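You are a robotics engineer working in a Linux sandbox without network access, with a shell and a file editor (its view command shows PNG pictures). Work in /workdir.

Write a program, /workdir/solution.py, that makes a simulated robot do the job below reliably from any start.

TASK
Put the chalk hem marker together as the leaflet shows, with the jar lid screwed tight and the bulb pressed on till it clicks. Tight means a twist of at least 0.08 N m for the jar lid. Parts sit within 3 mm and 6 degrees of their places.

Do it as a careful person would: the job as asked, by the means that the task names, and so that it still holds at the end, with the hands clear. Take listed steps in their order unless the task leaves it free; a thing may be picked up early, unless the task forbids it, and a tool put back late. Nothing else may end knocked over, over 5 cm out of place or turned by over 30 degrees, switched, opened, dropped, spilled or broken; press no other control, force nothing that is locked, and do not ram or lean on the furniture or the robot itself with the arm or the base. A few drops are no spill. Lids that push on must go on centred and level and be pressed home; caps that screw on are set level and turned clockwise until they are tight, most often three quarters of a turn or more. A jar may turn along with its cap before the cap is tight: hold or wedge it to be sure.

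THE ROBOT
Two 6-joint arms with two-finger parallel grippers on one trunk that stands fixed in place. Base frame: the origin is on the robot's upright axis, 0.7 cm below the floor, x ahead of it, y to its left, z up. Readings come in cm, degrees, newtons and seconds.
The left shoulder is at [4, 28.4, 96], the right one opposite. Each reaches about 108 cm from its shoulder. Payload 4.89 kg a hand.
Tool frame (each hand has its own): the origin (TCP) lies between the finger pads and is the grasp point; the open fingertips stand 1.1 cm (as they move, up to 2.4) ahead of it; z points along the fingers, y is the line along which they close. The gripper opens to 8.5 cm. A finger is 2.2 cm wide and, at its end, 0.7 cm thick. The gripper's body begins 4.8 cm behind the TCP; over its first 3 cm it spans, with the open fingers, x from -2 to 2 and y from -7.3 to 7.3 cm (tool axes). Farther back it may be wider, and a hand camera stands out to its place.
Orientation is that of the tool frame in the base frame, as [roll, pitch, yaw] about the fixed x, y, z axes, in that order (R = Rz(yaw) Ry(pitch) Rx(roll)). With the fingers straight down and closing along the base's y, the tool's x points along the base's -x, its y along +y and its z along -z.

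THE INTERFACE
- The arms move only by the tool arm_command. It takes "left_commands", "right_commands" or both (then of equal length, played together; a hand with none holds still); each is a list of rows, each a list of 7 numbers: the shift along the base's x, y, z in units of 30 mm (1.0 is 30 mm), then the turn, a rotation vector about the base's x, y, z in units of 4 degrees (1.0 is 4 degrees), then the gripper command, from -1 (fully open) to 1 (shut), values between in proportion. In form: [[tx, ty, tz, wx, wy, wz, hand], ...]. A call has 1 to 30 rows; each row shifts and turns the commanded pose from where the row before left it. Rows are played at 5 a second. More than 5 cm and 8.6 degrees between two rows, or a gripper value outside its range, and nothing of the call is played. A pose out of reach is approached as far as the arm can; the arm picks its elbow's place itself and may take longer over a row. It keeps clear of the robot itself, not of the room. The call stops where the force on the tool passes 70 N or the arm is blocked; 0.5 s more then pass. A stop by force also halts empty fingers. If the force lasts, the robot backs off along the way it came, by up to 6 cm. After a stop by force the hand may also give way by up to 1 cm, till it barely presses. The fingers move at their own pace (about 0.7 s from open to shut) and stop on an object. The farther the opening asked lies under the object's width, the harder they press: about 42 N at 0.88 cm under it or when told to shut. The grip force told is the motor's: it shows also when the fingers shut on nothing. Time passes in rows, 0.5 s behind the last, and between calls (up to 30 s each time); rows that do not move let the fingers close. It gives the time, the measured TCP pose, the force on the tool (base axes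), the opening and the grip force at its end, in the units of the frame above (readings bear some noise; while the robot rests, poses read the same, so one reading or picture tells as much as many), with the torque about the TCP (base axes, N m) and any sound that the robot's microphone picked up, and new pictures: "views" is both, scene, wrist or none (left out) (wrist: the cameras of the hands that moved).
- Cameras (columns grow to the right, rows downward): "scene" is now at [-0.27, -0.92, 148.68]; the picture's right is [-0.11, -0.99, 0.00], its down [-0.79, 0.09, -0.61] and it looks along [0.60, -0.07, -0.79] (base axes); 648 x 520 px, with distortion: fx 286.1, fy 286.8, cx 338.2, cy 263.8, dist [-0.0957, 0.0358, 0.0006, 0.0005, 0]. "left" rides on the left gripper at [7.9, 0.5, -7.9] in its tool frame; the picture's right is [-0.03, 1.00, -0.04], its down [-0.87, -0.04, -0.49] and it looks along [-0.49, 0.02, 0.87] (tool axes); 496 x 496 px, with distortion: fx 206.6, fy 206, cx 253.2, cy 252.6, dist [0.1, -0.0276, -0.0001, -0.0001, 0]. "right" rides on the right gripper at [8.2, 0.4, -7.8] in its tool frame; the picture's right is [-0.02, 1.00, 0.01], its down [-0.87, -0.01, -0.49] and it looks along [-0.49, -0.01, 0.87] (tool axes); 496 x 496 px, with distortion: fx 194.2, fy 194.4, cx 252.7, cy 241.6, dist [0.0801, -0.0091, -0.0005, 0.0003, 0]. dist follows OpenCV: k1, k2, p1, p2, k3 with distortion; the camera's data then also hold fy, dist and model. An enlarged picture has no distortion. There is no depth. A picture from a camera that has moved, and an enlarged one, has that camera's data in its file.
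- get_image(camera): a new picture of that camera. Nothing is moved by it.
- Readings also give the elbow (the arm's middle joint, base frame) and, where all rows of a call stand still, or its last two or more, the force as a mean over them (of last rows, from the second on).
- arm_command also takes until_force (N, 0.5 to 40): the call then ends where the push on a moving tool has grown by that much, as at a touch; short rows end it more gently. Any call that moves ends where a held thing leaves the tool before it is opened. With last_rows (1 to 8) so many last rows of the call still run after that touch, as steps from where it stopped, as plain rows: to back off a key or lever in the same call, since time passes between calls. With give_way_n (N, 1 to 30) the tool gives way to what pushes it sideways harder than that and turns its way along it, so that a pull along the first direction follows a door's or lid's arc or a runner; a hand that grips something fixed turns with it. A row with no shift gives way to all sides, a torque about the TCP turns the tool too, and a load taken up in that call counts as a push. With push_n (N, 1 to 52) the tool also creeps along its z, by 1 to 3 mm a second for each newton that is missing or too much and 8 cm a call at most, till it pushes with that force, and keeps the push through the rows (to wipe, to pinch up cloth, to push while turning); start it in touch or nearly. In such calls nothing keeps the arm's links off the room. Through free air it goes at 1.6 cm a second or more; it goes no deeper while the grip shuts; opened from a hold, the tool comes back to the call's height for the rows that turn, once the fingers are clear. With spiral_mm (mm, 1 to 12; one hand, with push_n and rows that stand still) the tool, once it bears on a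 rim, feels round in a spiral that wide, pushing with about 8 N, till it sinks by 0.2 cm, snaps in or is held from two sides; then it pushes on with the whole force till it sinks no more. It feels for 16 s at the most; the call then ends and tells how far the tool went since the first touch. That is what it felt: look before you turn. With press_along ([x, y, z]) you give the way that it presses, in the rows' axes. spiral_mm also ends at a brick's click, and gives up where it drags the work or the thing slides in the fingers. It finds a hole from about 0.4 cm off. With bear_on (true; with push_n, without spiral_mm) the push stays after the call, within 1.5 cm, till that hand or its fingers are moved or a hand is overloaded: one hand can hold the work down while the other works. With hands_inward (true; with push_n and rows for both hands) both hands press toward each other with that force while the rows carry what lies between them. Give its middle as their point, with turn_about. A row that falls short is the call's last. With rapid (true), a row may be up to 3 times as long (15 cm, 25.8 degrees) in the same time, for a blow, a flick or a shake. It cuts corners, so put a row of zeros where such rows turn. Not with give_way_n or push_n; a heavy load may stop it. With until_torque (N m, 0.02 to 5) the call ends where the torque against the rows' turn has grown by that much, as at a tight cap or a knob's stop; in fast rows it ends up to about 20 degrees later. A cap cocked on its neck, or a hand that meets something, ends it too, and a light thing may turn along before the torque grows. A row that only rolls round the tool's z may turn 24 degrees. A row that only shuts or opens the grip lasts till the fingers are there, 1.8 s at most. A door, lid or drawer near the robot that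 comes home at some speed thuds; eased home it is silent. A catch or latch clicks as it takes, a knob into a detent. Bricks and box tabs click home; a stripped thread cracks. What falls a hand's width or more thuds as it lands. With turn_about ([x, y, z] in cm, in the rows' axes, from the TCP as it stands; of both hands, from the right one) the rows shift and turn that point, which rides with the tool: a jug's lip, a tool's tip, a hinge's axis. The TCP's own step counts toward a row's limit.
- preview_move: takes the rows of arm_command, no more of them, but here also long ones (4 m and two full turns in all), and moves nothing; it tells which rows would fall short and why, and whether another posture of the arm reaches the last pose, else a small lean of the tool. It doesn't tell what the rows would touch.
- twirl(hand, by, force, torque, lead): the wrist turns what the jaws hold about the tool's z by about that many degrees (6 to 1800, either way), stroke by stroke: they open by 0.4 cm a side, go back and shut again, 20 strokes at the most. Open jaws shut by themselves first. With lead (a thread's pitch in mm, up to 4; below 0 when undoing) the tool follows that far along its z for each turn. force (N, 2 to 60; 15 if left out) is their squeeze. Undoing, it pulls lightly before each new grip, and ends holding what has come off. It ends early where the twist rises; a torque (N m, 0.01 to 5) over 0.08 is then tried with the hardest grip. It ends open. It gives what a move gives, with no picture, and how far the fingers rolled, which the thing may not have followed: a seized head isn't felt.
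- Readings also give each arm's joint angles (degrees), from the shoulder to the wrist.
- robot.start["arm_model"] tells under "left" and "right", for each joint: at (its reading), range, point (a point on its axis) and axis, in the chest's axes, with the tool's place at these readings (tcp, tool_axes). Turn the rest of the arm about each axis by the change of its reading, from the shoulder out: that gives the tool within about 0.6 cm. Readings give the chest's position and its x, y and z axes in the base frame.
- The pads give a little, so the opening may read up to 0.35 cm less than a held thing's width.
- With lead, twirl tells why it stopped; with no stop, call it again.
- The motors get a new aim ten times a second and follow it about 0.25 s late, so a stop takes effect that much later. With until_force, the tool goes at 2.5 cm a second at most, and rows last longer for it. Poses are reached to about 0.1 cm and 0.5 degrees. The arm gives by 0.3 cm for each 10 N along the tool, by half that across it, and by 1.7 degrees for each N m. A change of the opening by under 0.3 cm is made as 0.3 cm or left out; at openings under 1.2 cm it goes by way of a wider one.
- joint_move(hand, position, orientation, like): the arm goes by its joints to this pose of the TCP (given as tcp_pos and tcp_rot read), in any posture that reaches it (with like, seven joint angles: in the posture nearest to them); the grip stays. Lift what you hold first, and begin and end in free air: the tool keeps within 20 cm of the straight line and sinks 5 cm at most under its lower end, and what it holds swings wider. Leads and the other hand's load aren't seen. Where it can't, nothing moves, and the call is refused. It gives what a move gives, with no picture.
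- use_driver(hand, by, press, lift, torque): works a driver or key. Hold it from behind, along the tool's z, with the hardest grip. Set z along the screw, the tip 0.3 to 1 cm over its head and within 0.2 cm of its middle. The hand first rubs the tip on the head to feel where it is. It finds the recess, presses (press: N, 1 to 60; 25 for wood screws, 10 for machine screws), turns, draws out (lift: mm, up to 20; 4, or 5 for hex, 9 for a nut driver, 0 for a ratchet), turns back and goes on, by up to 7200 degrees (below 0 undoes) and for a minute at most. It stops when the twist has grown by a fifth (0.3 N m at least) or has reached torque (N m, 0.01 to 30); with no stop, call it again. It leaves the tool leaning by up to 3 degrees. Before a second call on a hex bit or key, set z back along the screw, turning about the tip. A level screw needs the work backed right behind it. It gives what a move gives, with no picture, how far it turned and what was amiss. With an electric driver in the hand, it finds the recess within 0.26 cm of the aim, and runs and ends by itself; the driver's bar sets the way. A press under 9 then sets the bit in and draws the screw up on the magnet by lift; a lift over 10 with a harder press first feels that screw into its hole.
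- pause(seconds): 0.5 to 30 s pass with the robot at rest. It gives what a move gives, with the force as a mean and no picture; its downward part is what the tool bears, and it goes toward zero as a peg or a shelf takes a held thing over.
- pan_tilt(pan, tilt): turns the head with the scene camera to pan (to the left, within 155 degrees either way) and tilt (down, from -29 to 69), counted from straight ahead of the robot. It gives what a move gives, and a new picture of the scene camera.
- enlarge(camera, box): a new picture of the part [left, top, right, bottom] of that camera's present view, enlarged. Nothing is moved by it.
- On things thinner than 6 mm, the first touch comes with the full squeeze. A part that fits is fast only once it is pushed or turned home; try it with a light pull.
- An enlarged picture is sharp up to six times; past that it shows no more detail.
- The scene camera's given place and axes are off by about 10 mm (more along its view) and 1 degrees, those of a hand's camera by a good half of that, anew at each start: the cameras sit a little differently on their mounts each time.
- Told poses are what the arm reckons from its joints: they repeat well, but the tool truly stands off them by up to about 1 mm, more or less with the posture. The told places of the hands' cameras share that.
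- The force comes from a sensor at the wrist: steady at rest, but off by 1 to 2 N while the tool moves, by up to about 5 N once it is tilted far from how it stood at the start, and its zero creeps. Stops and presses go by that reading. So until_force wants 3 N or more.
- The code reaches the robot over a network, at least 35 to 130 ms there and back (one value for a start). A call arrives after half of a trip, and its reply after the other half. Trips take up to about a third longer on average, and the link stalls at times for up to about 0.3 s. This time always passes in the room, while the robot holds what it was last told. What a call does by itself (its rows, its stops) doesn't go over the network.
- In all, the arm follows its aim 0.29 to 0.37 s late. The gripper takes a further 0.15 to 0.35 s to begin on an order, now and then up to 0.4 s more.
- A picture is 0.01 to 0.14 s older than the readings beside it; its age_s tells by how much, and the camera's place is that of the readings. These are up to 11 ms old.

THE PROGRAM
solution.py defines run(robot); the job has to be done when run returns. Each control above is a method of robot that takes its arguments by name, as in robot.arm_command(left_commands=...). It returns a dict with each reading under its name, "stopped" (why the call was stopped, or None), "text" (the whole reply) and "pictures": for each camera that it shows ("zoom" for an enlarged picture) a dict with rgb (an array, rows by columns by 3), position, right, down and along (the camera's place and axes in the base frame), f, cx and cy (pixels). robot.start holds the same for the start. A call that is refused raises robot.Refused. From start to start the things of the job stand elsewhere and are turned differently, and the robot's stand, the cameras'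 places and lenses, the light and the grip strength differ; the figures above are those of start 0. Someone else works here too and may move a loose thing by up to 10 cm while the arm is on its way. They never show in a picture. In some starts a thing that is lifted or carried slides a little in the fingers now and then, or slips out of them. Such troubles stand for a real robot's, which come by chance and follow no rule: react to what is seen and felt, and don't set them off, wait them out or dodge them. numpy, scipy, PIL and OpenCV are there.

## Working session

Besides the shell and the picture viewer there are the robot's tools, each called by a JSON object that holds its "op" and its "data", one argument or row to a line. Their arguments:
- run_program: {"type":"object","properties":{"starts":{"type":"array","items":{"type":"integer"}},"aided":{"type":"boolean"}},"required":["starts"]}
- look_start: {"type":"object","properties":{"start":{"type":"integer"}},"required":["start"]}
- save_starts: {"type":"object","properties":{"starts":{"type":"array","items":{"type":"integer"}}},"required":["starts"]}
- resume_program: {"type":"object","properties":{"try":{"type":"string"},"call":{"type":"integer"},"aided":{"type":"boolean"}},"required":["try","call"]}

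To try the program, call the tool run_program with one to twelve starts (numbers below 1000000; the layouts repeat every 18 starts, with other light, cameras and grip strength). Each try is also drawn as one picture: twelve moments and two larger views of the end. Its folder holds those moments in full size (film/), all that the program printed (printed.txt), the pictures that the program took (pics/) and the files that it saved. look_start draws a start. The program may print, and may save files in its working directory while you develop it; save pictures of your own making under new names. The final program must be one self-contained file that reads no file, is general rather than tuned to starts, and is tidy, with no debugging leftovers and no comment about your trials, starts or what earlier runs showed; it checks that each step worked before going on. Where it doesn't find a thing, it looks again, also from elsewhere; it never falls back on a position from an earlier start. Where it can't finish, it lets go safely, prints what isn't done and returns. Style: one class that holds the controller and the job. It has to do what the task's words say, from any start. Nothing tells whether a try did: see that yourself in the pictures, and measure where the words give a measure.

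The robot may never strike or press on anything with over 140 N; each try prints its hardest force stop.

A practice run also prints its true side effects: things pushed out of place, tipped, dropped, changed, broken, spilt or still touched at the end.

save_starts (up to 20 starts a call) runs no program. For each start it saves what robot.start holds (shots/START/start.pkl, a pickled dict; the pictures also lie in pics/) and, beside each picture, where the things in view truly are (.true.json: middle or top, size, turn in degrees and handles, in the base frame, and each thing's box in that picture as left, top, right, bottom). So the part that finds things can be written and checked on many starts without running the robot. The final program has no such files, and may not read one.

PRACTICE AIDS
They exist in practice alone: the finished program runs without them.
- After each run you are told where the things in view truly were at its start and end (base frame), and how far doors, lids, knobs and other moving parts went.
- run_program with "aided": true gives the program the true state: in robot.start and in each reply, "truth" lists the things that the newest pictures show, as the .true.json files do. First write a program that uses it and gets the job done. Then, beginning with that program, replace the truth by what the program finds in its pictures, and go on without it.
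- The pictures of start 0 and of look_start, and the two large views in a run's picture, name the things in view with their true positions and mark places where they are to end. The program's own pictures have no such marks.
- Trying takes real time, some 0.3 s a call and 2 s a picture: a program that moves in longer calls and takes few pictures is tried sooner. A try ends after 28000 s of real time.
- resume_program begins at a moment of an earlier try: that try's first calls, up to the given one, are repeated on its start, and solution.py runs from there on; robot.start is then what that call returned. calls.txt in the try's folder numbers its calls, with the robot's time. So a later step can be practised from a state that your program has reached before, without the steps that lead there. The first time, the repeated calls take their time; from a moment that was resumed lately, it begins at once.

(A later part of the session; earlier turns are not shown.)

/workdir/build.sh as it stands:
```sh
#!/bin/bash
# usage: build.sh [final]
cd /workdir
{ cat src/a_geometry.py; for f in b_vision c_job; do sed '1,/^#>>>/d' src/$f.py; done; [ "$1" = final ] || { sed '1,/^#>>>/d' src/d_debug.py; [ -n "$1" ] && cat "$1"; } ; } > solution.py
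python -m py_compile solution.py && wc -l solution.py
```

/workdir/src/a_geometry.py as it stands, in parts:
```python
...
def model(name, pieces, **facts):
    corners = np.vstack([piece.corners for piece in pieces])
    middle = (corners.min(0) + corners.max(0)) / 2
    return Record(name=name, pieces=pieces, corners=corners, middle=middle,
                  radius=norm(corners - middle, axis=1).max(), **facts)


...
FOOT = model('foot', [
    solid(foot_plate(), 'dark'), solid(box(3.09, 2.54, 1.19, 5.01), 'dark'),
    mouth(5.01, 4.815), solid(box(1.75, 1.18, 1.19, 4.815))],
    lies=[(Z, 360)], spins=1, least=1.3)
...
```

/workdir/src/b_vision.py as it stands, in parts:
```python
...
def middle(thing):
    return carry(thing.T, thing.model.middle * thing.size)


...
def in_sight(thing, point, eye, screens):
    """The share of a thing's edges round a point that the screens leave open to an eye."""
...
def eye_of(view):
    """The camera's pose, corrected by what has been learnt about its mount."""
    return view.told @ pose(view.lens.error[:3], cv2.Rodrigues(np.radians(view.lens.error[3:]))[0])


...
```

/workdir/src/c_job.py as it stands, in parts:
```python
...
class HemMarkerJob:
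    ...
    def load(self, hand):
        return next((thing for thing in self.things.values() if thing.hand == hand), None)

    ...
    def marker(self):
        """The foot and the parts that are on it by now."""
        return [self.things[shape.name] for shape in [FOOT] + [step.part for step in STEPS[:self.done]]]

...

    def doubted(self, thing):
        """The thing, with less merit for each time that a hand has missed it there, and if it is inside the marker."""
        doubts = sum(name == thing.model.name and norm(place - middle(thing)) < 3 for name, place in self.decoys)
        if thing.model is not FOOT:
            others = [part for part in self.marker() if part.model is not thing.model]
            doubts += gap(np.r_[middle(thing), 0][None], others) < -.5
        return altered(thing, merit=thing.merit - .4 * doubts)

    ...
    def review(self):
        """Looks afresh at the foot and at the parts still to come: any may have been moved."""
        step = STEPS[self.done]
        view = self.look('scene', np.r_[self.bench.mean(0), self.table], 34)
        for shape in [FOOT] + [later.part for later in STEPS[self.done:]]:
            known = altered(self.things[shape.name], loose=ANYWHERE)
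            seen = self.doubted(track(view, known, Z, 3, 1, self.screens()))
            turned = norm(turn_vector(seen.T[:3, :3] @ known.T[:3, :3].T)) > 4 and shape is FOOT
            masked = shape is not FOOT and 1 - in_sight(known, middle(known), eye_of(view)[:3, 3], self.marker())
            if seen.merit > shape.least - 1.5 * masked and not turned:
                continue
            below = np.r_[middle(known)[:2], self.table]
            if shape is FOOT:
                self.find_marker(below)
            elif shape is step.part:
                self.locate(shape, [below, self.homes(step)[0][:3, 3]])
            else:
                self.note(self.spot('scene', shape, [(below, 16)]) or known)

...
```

View /tmp/m.png

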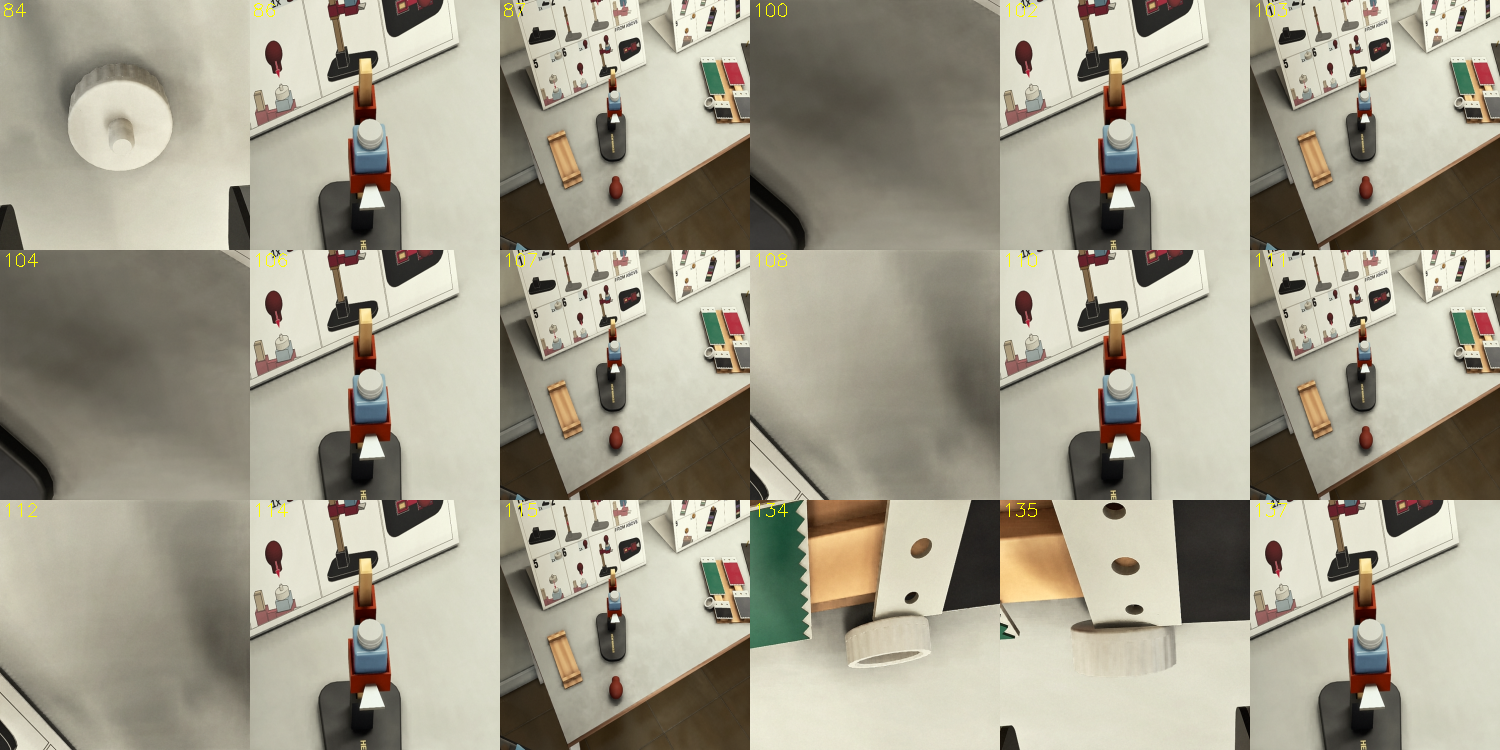

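```bash
cd /workdir && python - <<'E'
p='src/c_job.py'; s=open(p).read()
def rep(a,b):
    global s
    assert s.count(a)==1,(s.count(a),a); s=s.replace(a,b)
rep('''    def doubted(self, thing):
''','''    def vain_looks(self, thing):
        """How often a hand has come for the thing at this place and not found it."""
        return sum(name == thing.model.name and norm(place - middle(thing)) < 3 for name, place in self.decoys)

    def doubted(self, thing):
''')
rep('''        doubts = sum(name == thing.model.name and norm(place - middle(thing)) < 3 for name, place in self.decoys)
''','''        doubts = self.vain_looks(thing)
''')
rep('''            masked = shape is not FOOT and 1 - in_sight(known, middle(known), eye_of(view)[:3, 3], self.marker())
''','''            trusted = shape is not FOOT and not self.vain_looks(known)
            masked = trusted and 1 - in_sight(known, middle(known), eye_of(view)[:3, 3], self.marker())
''')
open(p,'w').write(s)
E
awk '$1>=475 && $1<=530' runs/035_start15/log.txt | grep -vE "track|identify" | cut -c1-220|head -30; sed -n 208,226p runs/035_start15/calls.txt; python - <<'E'
import pickle,cv2,numpy as np,re
L=pickle.load(open('runs/035_start15/views.pkl','rb'))
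ks=sorted({int(m.group(2)) for m in re.finditer(r'^ *([\d.]+) #\d+ +\w+ v(\d+) lid',open('runs/035_start15/log.txt').read(),re.M) if 460<float(m.group(1))<512})[:6]
t=[]
for k in ks:
    print(k,L[k]['widths'],L[k]['tcps']['right'][:3,3].round(1),L[k]['truth'].get('jar lid'))
    im=cv2.resize(cv2.imdecode(L[k]['rgb'],1)[...,::-1].copy(),(400,400),interpolation=cv2.INTER_AREA)
    cv2.putText(im,str(k),(2,16),0,.6,(0,255,255),1); t.append(im)
cv2.imwrite('/tmp/m.png',np.vstack([np.hstack(t[i:i+3]) for i in range(0,6,3)]))
E
```

```text
 475.9 #208   note lid  [69.18 -9.74 74.88] match 0.75 size 1.005 err [-0.02 -0.04  0.18] tilt 0.2/0 yaw 28.6/101.0
 475.9 #208   plan right direct cost -0.19 0.33 0.98 tcp [0.  0.  2.6] x [ 1. -0.  0.] lean 0 1 open 4.92 2.1s
 482.9 #210     arm_command {'until_force': 6}   [69.2  -9.85 76.33] F [0.0, 0.7, 1.7] M [-0.09, -0.02, -0.02] w 4.93   
 486.0 #212   note lid right [-0.05  0.07  1.37] match 0.75 size 1.005 err [-0.12 -0.04  0.18] tilt 0.2/0 yaw -121.4/101.0
 488.1 #213 line_up lid   cpu 107
 492.2 #215   best_fit v65 jar merit 1.61 match 0.92 [55.28  2.32 90.28] up [-0.02  0.01  1.  ] err [-0.02 -0.08  0.18] tilt 1.0/2 yaw -125.8/-35.0
 492.2 #215   note jar  [55.28  2.32 90.28] match 0.92 size 1.005 err [-0.02 -0.08  0.18] tilt 1.0/2 yaw -125.8/-35.0
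 492.2 #215   best_fit v65 lid merit 0.28 match 0.14 [-0.05  0.16  1.4 ] up [-0. -0. -1.] err [ 0.09  0.41 -4.44] tilt 1.3/20 yaw -125.5/89.0
 492.2 #215   note lid right [0.53 0.14 4.73] match 0.53 size 1.005 err [-0.16 -0.03 -7.77] tilt 20.9/20 yaw -125.7/89.0
 497.4 #217   note jar  [55.28  2.32 90.28] match 0.92 size 1.005 err [-0.02 -0.08  0.18] tilt 1.0/2 yaw -125.8/-35.0
 497.4 #217   best_fit v66 lid merit 0.32 match 0.25 [-0.03  0.05  1.37] up [-0. -0. -1.] err [ 1.17  1.62 -3.86] tilt 22.7/38 yaw -125.9/91.0
 497.4 #217   note lid right [-0.05  0.07  1.37] match 0.75 size 1.005 err [ 1.16  1.64 -3.85] tilt 22.7/38 yaw -125.9/91.0
 501.6 #219   note jar  [55.28  2.32 90.28] match 0.92 size 1.005 err [-0.02 -0.08  0.18] tilt 1.0/2 yaw -125.8/-35.0
 501.6 #219   best_fit v67 lid merit 0.29 match 0.14 [-0.1   0.13  1.41] up [-0. -0. -1.] err [ 0.15  0.45 -4.4 ] tilt 1.1/20 yaw -126.6/88.0
 501.6 #219   note lid right [0.39 0.07 4.71] match 0.53 size 1.005 err [-0.06  0.08 -7.7 ] tilt 21.8/20 yaw -126.6/88.0
 506.6 #221   note jar  [55.28  2.32 90.28] match 0.92 size 1.005 err [-0.02 -0.08  0.18] tilt 1.0/2 yaw -125.8/-35.0
 506.6 #221   best_fit v68 lid merit 0.30 match 0.24 [0.07 0.04 1.25] up [-0. -0. -1.] err [ 1.14  1.52 -3.83] tilt 24.0/39 yaw -125.7/91.0
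 506.6 #221   note lid right [-0.05  0.07  1.37] match 0.75 size 1.005 err [ 1.22  1.66 -3.89] tilt 23.9/39 yaw -125.7/91.0
 511.1 #223   note jar  [55.28  2.32 90.28] match 0.92 size 1.005 err [-0.02 -0.08  0.18] tilt 1.0/2 yaw -125.8/-35.0
 511.1 #223   best_fit v69 lid merit 0.29 match 0.17 [-0.13  0.15  1.43] up [-0. -0. -1.] err [ 0.14  0.49 -4.46] tilt 1.0/20 yaw -126.4/88.0
 511.1 #223   note lid right [0.39 0.07 4.77] match 0.59 size 1.005 err [-0.07  0.07 -7.81] tilt 22.0/20 yaw -126.4/88.0
 511.1 #223 TROUBLE the lid could not be lined up with the jar 3.32 3.12
 514.5 #224 put_down   cpu 116
 518.0 #225     arm_command {} l; the commanded pose is now the measured one  [69.11 -9.73 79.25] F [0.0, -0.3, 1.6] M [0.04, -0.02, -0.01] w 0.00 above -18.46 aside 18.40  
 518.0 #225   note lid  [ 68.87 -10.02  74.48] match 0.59 size 1.005 err [-5.63  2.68 -0.42] tilt 22.9/5 yaw -121.3/168.0
 518.0 #225 TROUBLE the lid slipped out of the fingers 3.32 0.00
 518.0 #225 let_go   cpu 116
 527.8 #228 take_stock cpu 116
 527.8 #230 review cpu 117
 527.8 #231 locate lid  cpu 117
208 476.0 s enlarge
209 479.8 s arm_command
210 482.9 s arm_command
211 484.9 s arm_command
212 486.0 s arm_command
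213 488.1 s arm_command
214 492.2 s arm_command
215 492.3 s enlarge
216 497.4 s arm_command
217 497.5 s enlarge
218 501.6 s arm_command
219 501.7 s enlarge
220 506.6 s arm_command
221 506.7 s enlarge
222 511.1 s arm_command
223 511.2 s enlarge
224 514.5 s arm_command
225 518.0 s arm_command
226 519.9 s arm_command
63 {'left': 3.32, 'right': 4.93} [77.5 -9.9 85.8] {'name': 'jar lid', 'centre': [69.2, -9.7, 74.7], 'size': [3.2, 3.2, 2.4], 'yaw': 101.0, 'tilt': 0, 'foot_top_z': [73.5, 75.9]}
64 {'left': 3.32, 'right': 4.93} [69.2 -9.8 81.6] {'name': 'jar lid', 'centre': [69.2, -9.7, 74.7], 'size': [3.2, 3.2, 2.4], 'yaw': 101.0, 'tilt': 0, 'foot_top_z': [73.5, 75.9]}
65 {'left': 3.32, 'right': 3.17} [55.3  2.2 96.5] {'name': 'jar lid', 'centre': [55.1, 1.9, 99.5], 'size': [3.2, 3.2, 2.4], 'yaw': 89.0, 'tilt': 20, 'foot_top_z': [97.7, 101.2]}
66 {'left': 3.32, 'right': 3.12} [54.5  1.1 99.7] {'name': 'jar lid', 'centre': [53.6, 0.0, 102.3], 'size': [3.2, 3.2, 2.4], 'yaw': 91.0, 'tilt': 38, 'foot_top_z': [100.0, 104.7]}
67 {'left': 3.32, 'right': 3.12} [55.2  2.1 96.4] {'name': 'jar lid', 'centre': [55.0, 1.8, 99.4], 'size': [3.2, 3.2, 2.4], 'yaw': 88.0, 'tilt': 20, 'foot_top_z': [97.7, 101.2]}
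68 {'left': 3.32, 'right': 3.12} [54.3  1.  99.5] {'name': 'jar lid', 'centre': [53.4, -0.1, 102.2], 'size': [3.2, 3.2, 2.4], 'yaw': 91.0, 'tilt': 39, 'foot_top_z': [99.8, 104.5]}
```

View /tmp/m.png

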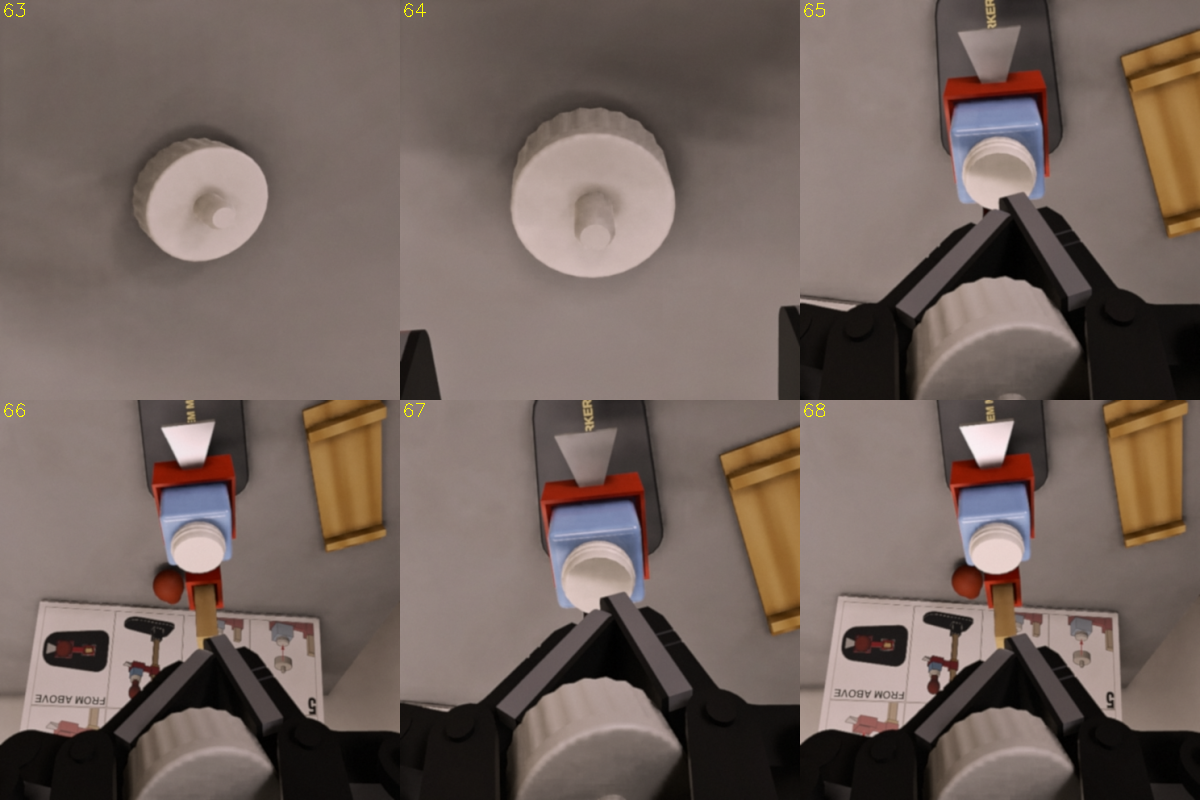

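```bash
cd /workdir && ./build.sh final && cp solution.py /tmp/final2.py && cp solution.py dev/final2.py && awk 'length>120{print FILENAME": "FNR}' solution.py; python -m pyflakes solution.py 2>/dev/null; diff /tmp/final1.py solution.py; cd dev; python relay3.py /tmp/relay_new2.pkl 1; python -c "
import glob
s=[810000+901*k for k in range(18)]; print(s,sorted(x%18 for x in s),[x for x in s if glob.glob(f'/workdir/runs/*start{x}')+glob.glob(f'/workdir/shots/{x}')])"
```

```text
1695 solution.py
191,193c191,196
< def grip(point, across, width, depth, cost=0.):
<     """A way to hold a part: the fingertips pass the point by depth and close along across."""
<     return Record(point=np.array(point, float), across=across, width=width, depth=depth, cost=cost)
---
> def grip(point, across, width, depth, cost=0., shift=0.):
>     """A way to hold a part: the fingertips pass the point by depth and close along across.
> 
>     Leaning fingers are moved up along their width by at most shift, to keep their low corners off the table.
>     """
>     return Record(point=np.array(point, float), across=across, width=width, depth=depth, cost=cost, shift=shift)
226c229
<     grips=[grip((0, 0, .75), Y, 3.3, .5), grip((0, 0, .75), Y, 3.3, -.1, 2)])
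---
>     grips=[grip((0, 0, .75), Y, 3.3, .5), grip((0, 0, .75), Y, 3.3, .3, 2, shift=.5)])
749,750c752,754
<         tcp = way.point * size + z * (way.depth - fingertip(width))
<         T = pose(tcp, np.c_[np.cross(y, z), y, z])
---
>         x = np.cross(y, z)
>         tcp = way.point * size + z * (way.depth - fingertip(width)) + x * np.clip(x[2], -way.shift, way.shift)
>         T = pose(tcp, np.c_[x, y, z])
845a850
>         self.missed = []     # the tool's poses at which a grip failed
983a989,993
>     def bare_rest(self):
>         """The post's rest, unless the post still lies along it."""
>         return [thing for thing in self.things.values() if thing.model is REST
>                 and (self.done or abs(carry(inv(thing.T), middle(self.things[POST.name]))[1]) > 3.5)]
> 
995c1005
<             low, rests = balls[heights < 3], [thing for thing in self.things.values() if thing.model is REST]
---
>             low = balls[heights < 3]
997c1007
<             cost += max(0, .8 - gap(low, rests)) * 4
---
>             cost += max(0, .8 - gap(low, self.bare_rest())) * 4
1001c1011,1014
<         """Of these poses, the best at which to grip or let go, with the opening to use there."""
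---
>         """Of these poses, the best at which to grip or let go, with the opening to use there.
> 
>         It counts against a pose if a grip failed there, and a second failure rules it out.
>         """
1003a1017,1018
>             misses = sum(alike(T, missed, 1.5, 10) for missed in self.missed)
>             cost += 3 * misses if misses < 2 else np.inf
1069,1071c1084,1091
<     def fits_on_table(self, thing, others):
<         balls = part_balls(thing)
<         return gap(balls, others) > 2 and (plan_values(self.room, balls) > balls[:, 3] + 1).all()
---
>     def sites(self, thing, up, spot, others):
>         """The thing with this direction upward, each way round in which it has room at a spot and does not lie now."""
>         for yaw in range(0, 360, 45):
>             site = resting(thing.model, self.size, self.table, up, yaw, spot)
>             balls = part_balls(site)
>             same = any(alike(site.T, T, 3, 20) for T in spun(thing.T, thing.model))
>             if not same and gap(balls, others) > 2 and (plan_values(self.room, balls) > balls[:, 3] + 1).all():
>                 yield site
1074c1094,1097
<         """How to take the part: straight to its seat if its turn has come, else to a better place on the table."""
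---
>         """How to take the part: straight to its seat if its turn has come, else to a better place on the table.
> 
>         A place is better if the part can go on from it to its seat, or be turned there nearer to right side up.
>         """
1080,1081c1103,1105
<         others = future.obstacles(step.part) + self.obstacles(step.part)
<         for askew, (up, _) in product((0, 25, -25), thing.model.lies):
---
>         others = future.obstacles(step.part) + [other for other in self.things.values() if other is not thing]
>         ups, spots = [up for up, _ in thing.model.lies], self.free_spots(thing, others)
>         for askew, rank in product((0, 25, -25), range(len(ups))):
1083,1088c1107,1113
<             for spot in self.free_spots(thing, others):
<                 goals = [resting(thing.model, self.size, self.table, up, yaw, spot) for yaw in range(0, 360, 45)]
<                 goals = [goal for goal in goals if self.fits_on_table(goal, others)]
<                 for plan in self.carries(thing, [goal.T for goal in goals], 65, askew)[:2]:
<                     relays.append(altered(plan, direct=False))
<                     if future.carries(goals[plan.place.index], homes, step.lean):
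---
>             for spot in spots:
>                 sites = list(self.sites(thing, ups[rank], spot, others))
>                 righted = [site.T for up in ups[:rank] for site in self.sites(thing, up, spot, others)]
>                 while plans := self.carries(thing, [site.T for site in sites], 65, askew):
>                     relays.append(altered(plans[0], direct=False))
>                     site = sites.pop(plans[0].place.index)
>                     if future.carries(site, homes, step.lean) or self.carries(site, righted, 65):
1172a1198,1201
>     def vain_looks(self, thing):
>         """How often a hand has come for the thing at this place and not found it."""
>         return sum(name == thing.model.name and norm(place - middle(thing)) < 3 for name, place in self.decoys)
> 
1175c1204
<         doubts = sum(name == thing.model.name and norm(place - middle(thing)) < 3 for name, place in self.decoys)
---
>         doubts = self.vain_looks(thing)
1248a1278,1284
>     def find_rest(self):
>         """The post's rest. If it is not seen near the post, it is taken to be hidden under it."""
>         post = self.things[POST.name]
>         below, yaw = np.r_[middle(post)[:2], self.table], np.degrees(np.arctan2(post.T[1, 2], post.T[0, 2]))
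>         rest = self.spot('scene', REST, [(below, 18)])
>         return rest if rest and norm(middle(rest) - below) < 15 else resting(REST, self.size, self.table, Z, yaw, below)
> 
1258,1261c1294
<         post = middle(self.things[POST.name])
<         rest = self.spot('scene', REST, [(np.r_[post[:2], self.table], 18)])
<         if rest and abs(carry(inv(rest.T), post)[1]) > 3.5:
<             self.note(rest)
---
>         self.note(self.find_rest())
1273c1306,1307
<             masked = shape is not FOOT and 1 - in_sight(known, middle(known), eye_of(view)[:3, 3], self.marker())
---
>             trusted = shape is not FOOT and not self.vain_looks(known)
>             masked = trusted and 1 - in_sight(known, middle(known), eye_of(view)[:3, 3], self.marker())
1362a1397
>                 self.missed.append(plan.pick.T)
1367a1403
>             self.missed.append(plan.pick.T)
1371c1407
<         self.source = plan.pick
---
>         self.source, self.missed = plan.pick, []
post [0. 1. 0.] {0: 18} cpu max 0s
post [1. 0. 0.] {0: 17, 1: 1} cpu max 1s
slider [0. 0. 1.] {0: 18} cpu max 0s
slider [0.08 1.   0.  ] {0: 9, 1: 9} cpu max 1s
slider [ 0.08 -1.    0.  ] {0: 11, 1: 4, 2: 3} cpu max 2s
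slider [1. 0. 0.] {0: 11, 1: 7} cpu max 3s
slider [-0.09  0.   -1.  ] {1: 10, 2: 8} cpu max 2s
jar [0. 0. 1.] {0: 18} cpu max 0s
jar [1. 0. 0.] {1: 14, 2: 4} cpu max 3s
jar [-0. -0. -1.] {2: 18} cpu max 2s
lid [0. 0. 1.] {0: 18} cpu max 2s
lid [1. 0. 0.] {1: 8, 2: 10} cpu max 7s
lid [ 0.64  0.   -0.77] {2: 18} cpu max 7s
bulb [0.97 0.   0.25] {0: 16, 1: 2} cpu max 3s
bulb [0. 0. 1.] {0: 18} cpu max 2s
[810000, 810901, 811802, 812703, 813604, 814505, 815406, 816307, 817208, 818109, 819010, 819911, 820812, 821713, 822614, 823515, 824416, 825317] [0, 1, 2, 3, 4, 5, 6, 7, 8, 9, 10, 11, 12, 13, 14, 15, 16, 17] []
```

{"op": "run_program", "data": {
  "starts": [810000,810901,811802,812703,813604,814505,815406,816307,817208]
}}

```text
start 810000: the program ran to its end; ended at 625 s after 271 calls; force stops 0; side effects: none; picture: runs/036_start810000/film.png
truly, at the start (base frame, cm): hem marker foot middle [77.6, -5.7, 77.1], turned -7.0 degrees; ruled post middle [42.5, 12.1, 76.5], turned -19.0 degrees; nozzle slider middle [67.6, -18.3, 76.0], turned -67.0 degrees; chalk jar middle [59.4, -9.3, 77.0], turned -166.0 degrees; jar lid middle [51.3, -0.8, 75.9], turned -57.0 degrees; puffer bulb middle [83.4, -26.1, 76.5], turned -70.0 degrees; post rest middle [44.9, 12.2, 75.6], turned -47.0 degrees; leaflet middle [94.5, 15.1, 88.6], turned -49.0 degrees
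truly, at the end (base frame, cm): hem marker foot middle [77.6, -5.7, 77.1], turned -7.0 degrees; ruled post middle [74.7, -5.4, 85.1], turned -7.0 degrees; nozzle slider middle [78.9, -6.0, 89.6], turned -7.0 degrees; chalk jar middle [80.5, -6.2, 90.9], turned 173.0 degrees; jar lid middle [80.6, -6.2, 93.5], turned 162.0 degrees; puffer bulb middle [80.7, -6.2, 96.4], turned -136.0 degrees
Trouble: the post slipped out of the fingers.
The post is on the foot.
The slider is on the post.
The jar is on the slider.
The lid is tight at 0.14 N m.
The lid is on the jar.
The bulb is on the lid.

start 810901: the program ran to its end; ended at 511 s after 218 calls; force stops 0; side effects: none; picture: runs/036_start810901/film.png
truly, at the start (base frame, cm): hem marker foot middle [54.8, 19.6, 76.4], turned -157.0 degrees; ruled post middle [40.5, 32.8, 76.0], turned -56.0 degrees; nozzle slider middle [69.2, 10.5, 75.2], turned 171.0 degrees; chalk jar middle [62.1, 2.9, 76.3], turned -100.0 degrees; jar lid middle [77.7, 0.4, 75.0], turned -146.0 degrees; puffer bulb middle [39.3, 13.2, 75.7], turned 19.0 degrees; leaflet middle [78.1, 38.1, 87.5], turned -43.0 degrees; black crepe swatch middle [76.1, -13.9, 75.5], turned -69.0 degrees; grey wool swatch middle [80.8, -21.1, 75.5], turned -69.0 degrees; post rest middle [43.0, 31.9, 74.6], turned -46.0 degrees; card rest middle [86.3, -14.6, 74.6], turned -69.0 degrees; green satin swatch middle [89.2, -9.0, 75.5], turned -69.0 degrees
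truly, at the end (base frame, cm): hem marker foot middle [54.8, 19.6, 76.4], turned -157.0 degrees; ruled post middle [57.6, 20.8, 84.8], turned -157.0 degrees; nozzle slider middle [53.5, 19.0, 89.4], turned -157.0 degrees; chalk jar middle [52.0, 18.3, 90.8], turned -67.0 degrees; jar lid middle [51.9, 18.2, 93.5], turned -20.0 degrees; puffer bulb middle [51.8, 18.1, 96.6], turned -67.0 degrees
The post is on the foot.
The slider is on the post.
The jar is on the slider.
The lid is tight at 0.17 N m.
The lid is on the jar.
The bulb is on the lid.

start 811802: the program ran to its end; ended at 573 s after 236 calls; force stops 0; side effects: none; picture: runs/036_start811802/film.png
truly, at the start (base frame, cm): hem marker foot middle [58.4, 11.3, 75.5], turned -147.0 degrees; ruled post middle [44.8, 25.9, 75.2], turned -50.0 degrees; nozzle slider middle [71.5, -12.6, 74.4], turned 4.0 degrees; chalk jar middle [52.8, 1.6, 75.4], turned 174.0 degrees; jar lid middle [72.6, 0.9, 74.2], turned -107.0 degrees; puffer bulb middle [82.5, -2.5, 74.9], turned -170.0 degrees; leaflet middle [79.3, 28.7, 85.9], turned -51.0 degrees; post rest middle [45.0, 22.9, 73.8], turned -43.0 degrees; black crepe swatch middle [78.5, -28.8, 74.7], turned -56.0 degrees; grey wool swatch middle [84.8, -34.7, 74.7], turned -56.0 degrees; card rest middle [88.7, -27.0, 73.8], turned -56.0 degrees; green satin swatch middle [90.2, -20.8, 74.7], turned -56.0 degrees
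truly, at the end (base frame, cm): hem marker foot middle [58.4, 11.3, 75.5], turned -147.0 degrees; ruled post middle [61.0, 12.9, 83.7], turned -147.0 degrees; nozzle slider middle [57.3, 10.5, 88.3], turned -147.0 degrees; chalk jar middle [56.0, 9.6, 89.6], turned 123.0 degrees; jar lid middle [55.9, 9.5, 92.3], turned 143.0 degrees; puffer bulb middle [55.8, 9.4, 95.3], turned -89.0 degrees
The post is on the foot.
The slider is on the post.
The jar is on the slider.
The lid is tight at 0.14 N m.
The lid is on the jar.
The bulb is on the lid.

start 812703: the program ran to its end; ended at 520 s after 203 calls; force stops 0; side effects: none; picture: runs/036_start812703/film.png
truly, at the start (base frame, cm): hem marker foot middle [67.5, -15.6, 75.7], turned -174.0 degrees; ruled post middle [62.3, -4.7, 75.5], turned -67.0 degrees; nozzle slider middle [57.1, -45.7, 74.6], turned -92.0 degrees; chalk jar middle [76.3, -37.5, 75.6], turned 105.0 degrees; jar lid middle [51.8, -14.4, 74.4], turned -179.0 degrees; puffer bulb middle [64.4, -28.9, 75.0], turned 89.0 degrees; post rest middle [65.4, -4.9, 74.1], turned -72.0 degrees; green satin swatch middle [73.4, -59.9, 75.0], turned -57.0 degrees; black crepe swatch middle [60.9, -68.0, 75.0], turned -57.0 degrees; card rest middle [71.6, -66.4, 74.0], turned -57.0 degrees; red satin swatch middle [79.9, -66.3, 75.0], turned -57.0 degrees; grey wool swatch middle [67.4, -74.5, 75.0], turned -57.0 degrees; leaflet middle [96.1, -32.0, 86.3], turned -85.0 degrees
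truly, at the end (base frame, cm): hem marker foot middle [67.6, -15.6, 75.7], turned -175.0 degrees; ruled post middle [70.5, -15.3, 83.9], turned -175.0 degrees; nozzle slider middle [66.2, -15.6, 88.4], turned -175.0 degrees; chalk jar middle [64.5, -15.8, 89.7], turned 95.0 degrees; jar lid middle [64.4, -15.8, 92.4], turned 70.0 degrees; puffer bulb middle [64.3, -15.9, 95.3], turned 121.0 degrees
The post is on the foot.
The slider is on the post.
The jar is on the slider.
The lid is tight at 0.17 N m.
The lid is on the jar.
The bulb is on the lid.

start 813604: the program ran to its end; ended at 513 s after 207 calls; force stops 0; side effects: none; picture: runs/036_start813604/film.png
truly, at the start (base frame, cm): hem marker foot middle [62.6, -35.8, 75.7], turned 9.0 degrees; ruled post middle [62.8, -20.8, 75.4], turned -61.0 degrees; nozzle slider middle [42.7, -69.6, 74.5], turned -69.0 degrees; chalk jar middle [48.8, -45.7, 75.6], turned 61.0 degrees; jar lid middle [60.1, -66.6, 74.4], turned 174.0 degrees; puffer bulb middle [59.6, -60.2, 75.0], turned -124.0 degrees; post rest middle [63.5, -21.9, 74.0], turned -65.0 degrees; black crepe swatch middle [43.6, -83.1, 74.9], turned -82.0 degrees; green satin swatch middle [57.9, -81.0, 74.9], turned -82.0 degrees
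truly, at the end (base frame, cm): hem marker foot middle [62.6, -35.8, 75.7], turned 9.0 degrees; ruled post middle [59.6, -36.2, 83.9], turned -171.0 degrees; nozzle slider middle [63.9, -35.4, 88.5], turned 9.0 degrees; chalk jar middle [65.6, -35.1, 89.9], turned 99.0 degrees; jar lid middle [65.7, -35.1, 92.6], turned 44.0 degrees; puffer bulb middle [65.8, -35.0, 95.6], turned -176.0 degrees
The post is on the foot.
The slider is on the post.
The jar is on the slider.
The lid is tight at 0.14 N m.
The lid is on the jar.
The bulb is on the lid.

start 814505: the program ran to its end; ended at 794 s after 317 calls; force stops 0; side effects: none; picture: runs/036_start814505/film.png
truly, at the start (base frame, cm): hem marker foot middle [64.5, -34.6, 77.1], turned -88.0 degrees; ruled post middle [53.8, -20.8, 75.9], turned -80.0 degrees; nozzle slider middle [50.6, -55.8, 75.9], turned 63.0 degrees; chalk jar middle [57.2, -68.8, 77.0], turned -95.0 degrees; jar lid middle [51.1, -40.0, 75.8], turned -54.0 degrees; puffer bulb middle [48.0, -67.7, 76.4], turned 73.0 degrees; post rest middle [56.2, -21.7, 75.3], turned -53.0 degrees
truly, at the end (base frame, cm): hem marker foot middle [64.5, -34.6, 77.1], turned -88.0 degrees; ruled post middle [64.3, -31.5, 85.6], turned -88.0 degrees; nozzle slider middle [64.4, -36.1, 90.4], turned -88.0 degrees; chalk jar middle [64.5, -37.8, 91.8], turned 2.0 degrees; jar lid middle [64.5, -37.9, 94.5], turned 49.0 degrees; puffer bulb middle [64.5, -38.0, 97.7], turned -166.0 degrees
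The post is on the foot.
Trouble: the slider slipped out of the fingers.
Trouble: the slider slipped out of the fingers.
Trouble: the slider slipped out of the fingers.
Trouble: the slider slipped out of the fingers.
The slider is on the post.
The jar is on the slider.
The lid is tight at 0.15 N m.
The lid is on the jar.
The bulb is on the lid.

start 815406: the program ran to its end; ended at 517 s after 206 calls; force stops 0; side effects: none; picture: runs/036_start815406/film.png
truly, at the start (base frame, cm): hem marker foot middle [53.8, 12.7, 76.9], turned 13.0 degrees; ruled post middle [46.2, 27.1, 76.7], turned -37.0 degrees; nozzle slider middle [74.5, -12.2, 75.8], turned 103.0 degrees; chalk jar middle [78.4, 14.9, 76.9], turned -34.0 degrees; jar lid middle [81.5, -2.8, 75.7], turned 85.0 degrees; puffer bulb middle [70.6, 0.9, 76.3], turned -7.0 degrees; leaflet middle [84.2, 35.5, 87.3], turned -60.0 degrees; post rest middle [43.9, 25.8, 75.3], turned -59.0 degrees
truly, at the end (base frame, cm): hem marker foot middle [53.8, 12.7, 76.9], turned 13.0 degrees; ruled post middle [50.9, 12.0, 85.2], turned -168.0 degrees; nozzle slider middle [55.2, 13.0, 89.7], turned 12.0 degrees; chalk jar middle [56.8, 13.4, 91.1], turned 12.0 degrees; jar lid middle [56.9, 13.4, 93.7], turned 167.0 degrees; puffer bulb middle [57.0, 13.4, 96.7], turned -58.0 degrees
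The post is on the foot.
The slider is on the post.
The jar is on the slider.
The lid is tight at 0.14 N m.
The lid is on the jar.
The bulb is on the lid.

start 816307: the program ran to its end; ended at 534 s after 230 calls; force stops 0; side effects: none; picture: runs/036_start816307/film.png
truly, at the start (base frame, cm): hem marker foot middle [68.6, -42.3, 76.5], turned -161.0 degrees; ruled post middle [65.3, -18.6, 76.3], turned -73.0 degrees; nozzle slider middle [59.1, -31.7, 75.4], turned 10.0 degrees; chalk jar middle [68.0, -31.7, 76.5], turned -2.0 degrees; jar lid middle [49.9, -67.8, 75.3], turned 113.0 degrees; puffer bulb middle [62.4, -60.2, 75.9], turned -18.0 degrees; post rest middle [65.3, -18.6, 74.9], turned -73.0 degrees; black crepe swatch middle [50.8, -79.4, 75.9], turned -87.0 degrees; green satin swatch middle [65.7, -78.6, 75.9], turned -87.0 degrees; card rest middle [60.9, -83.3, 74.9], turned -87.0 degrees; grey wool swatch middle [53.2, -88.2, 75.9], turned -87.0 degrees
truly, at the end (base frame, cm): hem marker foot middle [68.6, -42.3, 76.5], turned -161.0 degrees; ruled post middle [71.3, -41.3, 84.6], turned -161.0 degrees; nozzle slider middle [67.3, -42.6, 89.1], turned -161.0 degrees; chalk jar middle [65.8, -43.1, 90.4], turned -71.0 degrees; jar lid middle [65.7, -43.1, 93.0], turned -99.0 degrees; puffer bulb middle [65.5, -43.2, 96.0], turned 70.0 degrees
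The post is on the foot.
The slider is on the post.
The jar is on the slider.
The lid is tight at 0.14 N m.
The lid is on the jar.
The bulb is on the lid.

start 817208: the program ran to its end; ended at 592 s after 237 calls; force stops 0; side effects: none; picture: runs/036_start817208/film.png
truly, at the start (base frame, cm): hem marker foot middle [46.2, 13.7, 76.8], turned 44.0 degrees; ruled post middle [39.8, 20.6, 76.5], turned -48.0 degrees; nozzle slider middle [58.5, -0.9, 75.6], turned -78.0 degrees; chalk jar middle [67.0, 8.9, 76.7], turned 157.0 degrees; jar lid middle [88.7, -9.1, 75.5], turned -62.0 degrees; puffer bulb middle [66.6, 22.0, 76.1], turned -142.0 degrees; black crepe swatch middle [75.6, -26.0, 76.0], turned -59.0 degrees; grey wool swatch middle [81.8, -32.6, 76.0], turned -59.0 degrees; card rest middle [86.3, -24.8, 75.0], turned -59.0 degrees; green satin swatch middle [88.2, -18.5, 76.0], turned -59.0 degrees; leaflet middle [88.0, 26.9, 87.8], turned -38.0 degrees; red satin swatch middle [94.5, -25.0, 76.0], turned -59.0 degrees; swatch book back middle [97.8, -37.2, 76.4], turned -53.0 degrees; post rest middle [39.8, 20.6, 75.1], turned -48.0 degrees
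truly, at the end (base frame, cm): hem marker foot middle [47.7, 6.6, 76.8], turned 43.0 degrees; ruled post middle [45.4, 4.5, 85.1], turned 43.0 degrees; nozzle slider middle [48.7, 7.6, 89.8], turned 43.0 degrees; chalk jar middle [49.9, 8.8, 91.2], turned 133.0 degrees; jar lid middle [50.0, 8.8, 93.9], turned -148.0 degrees; puffer bulb middle [50.1, 8.9, 97.0], turned -157.0 degrees
Trouble: the foot is not where it was.
The post is on the foot.
The slider is on the post.
The jar is on the slider.
The lid is tight at 0.14 N m.
The lid is on the jar.
The bulb is on the lid.
```

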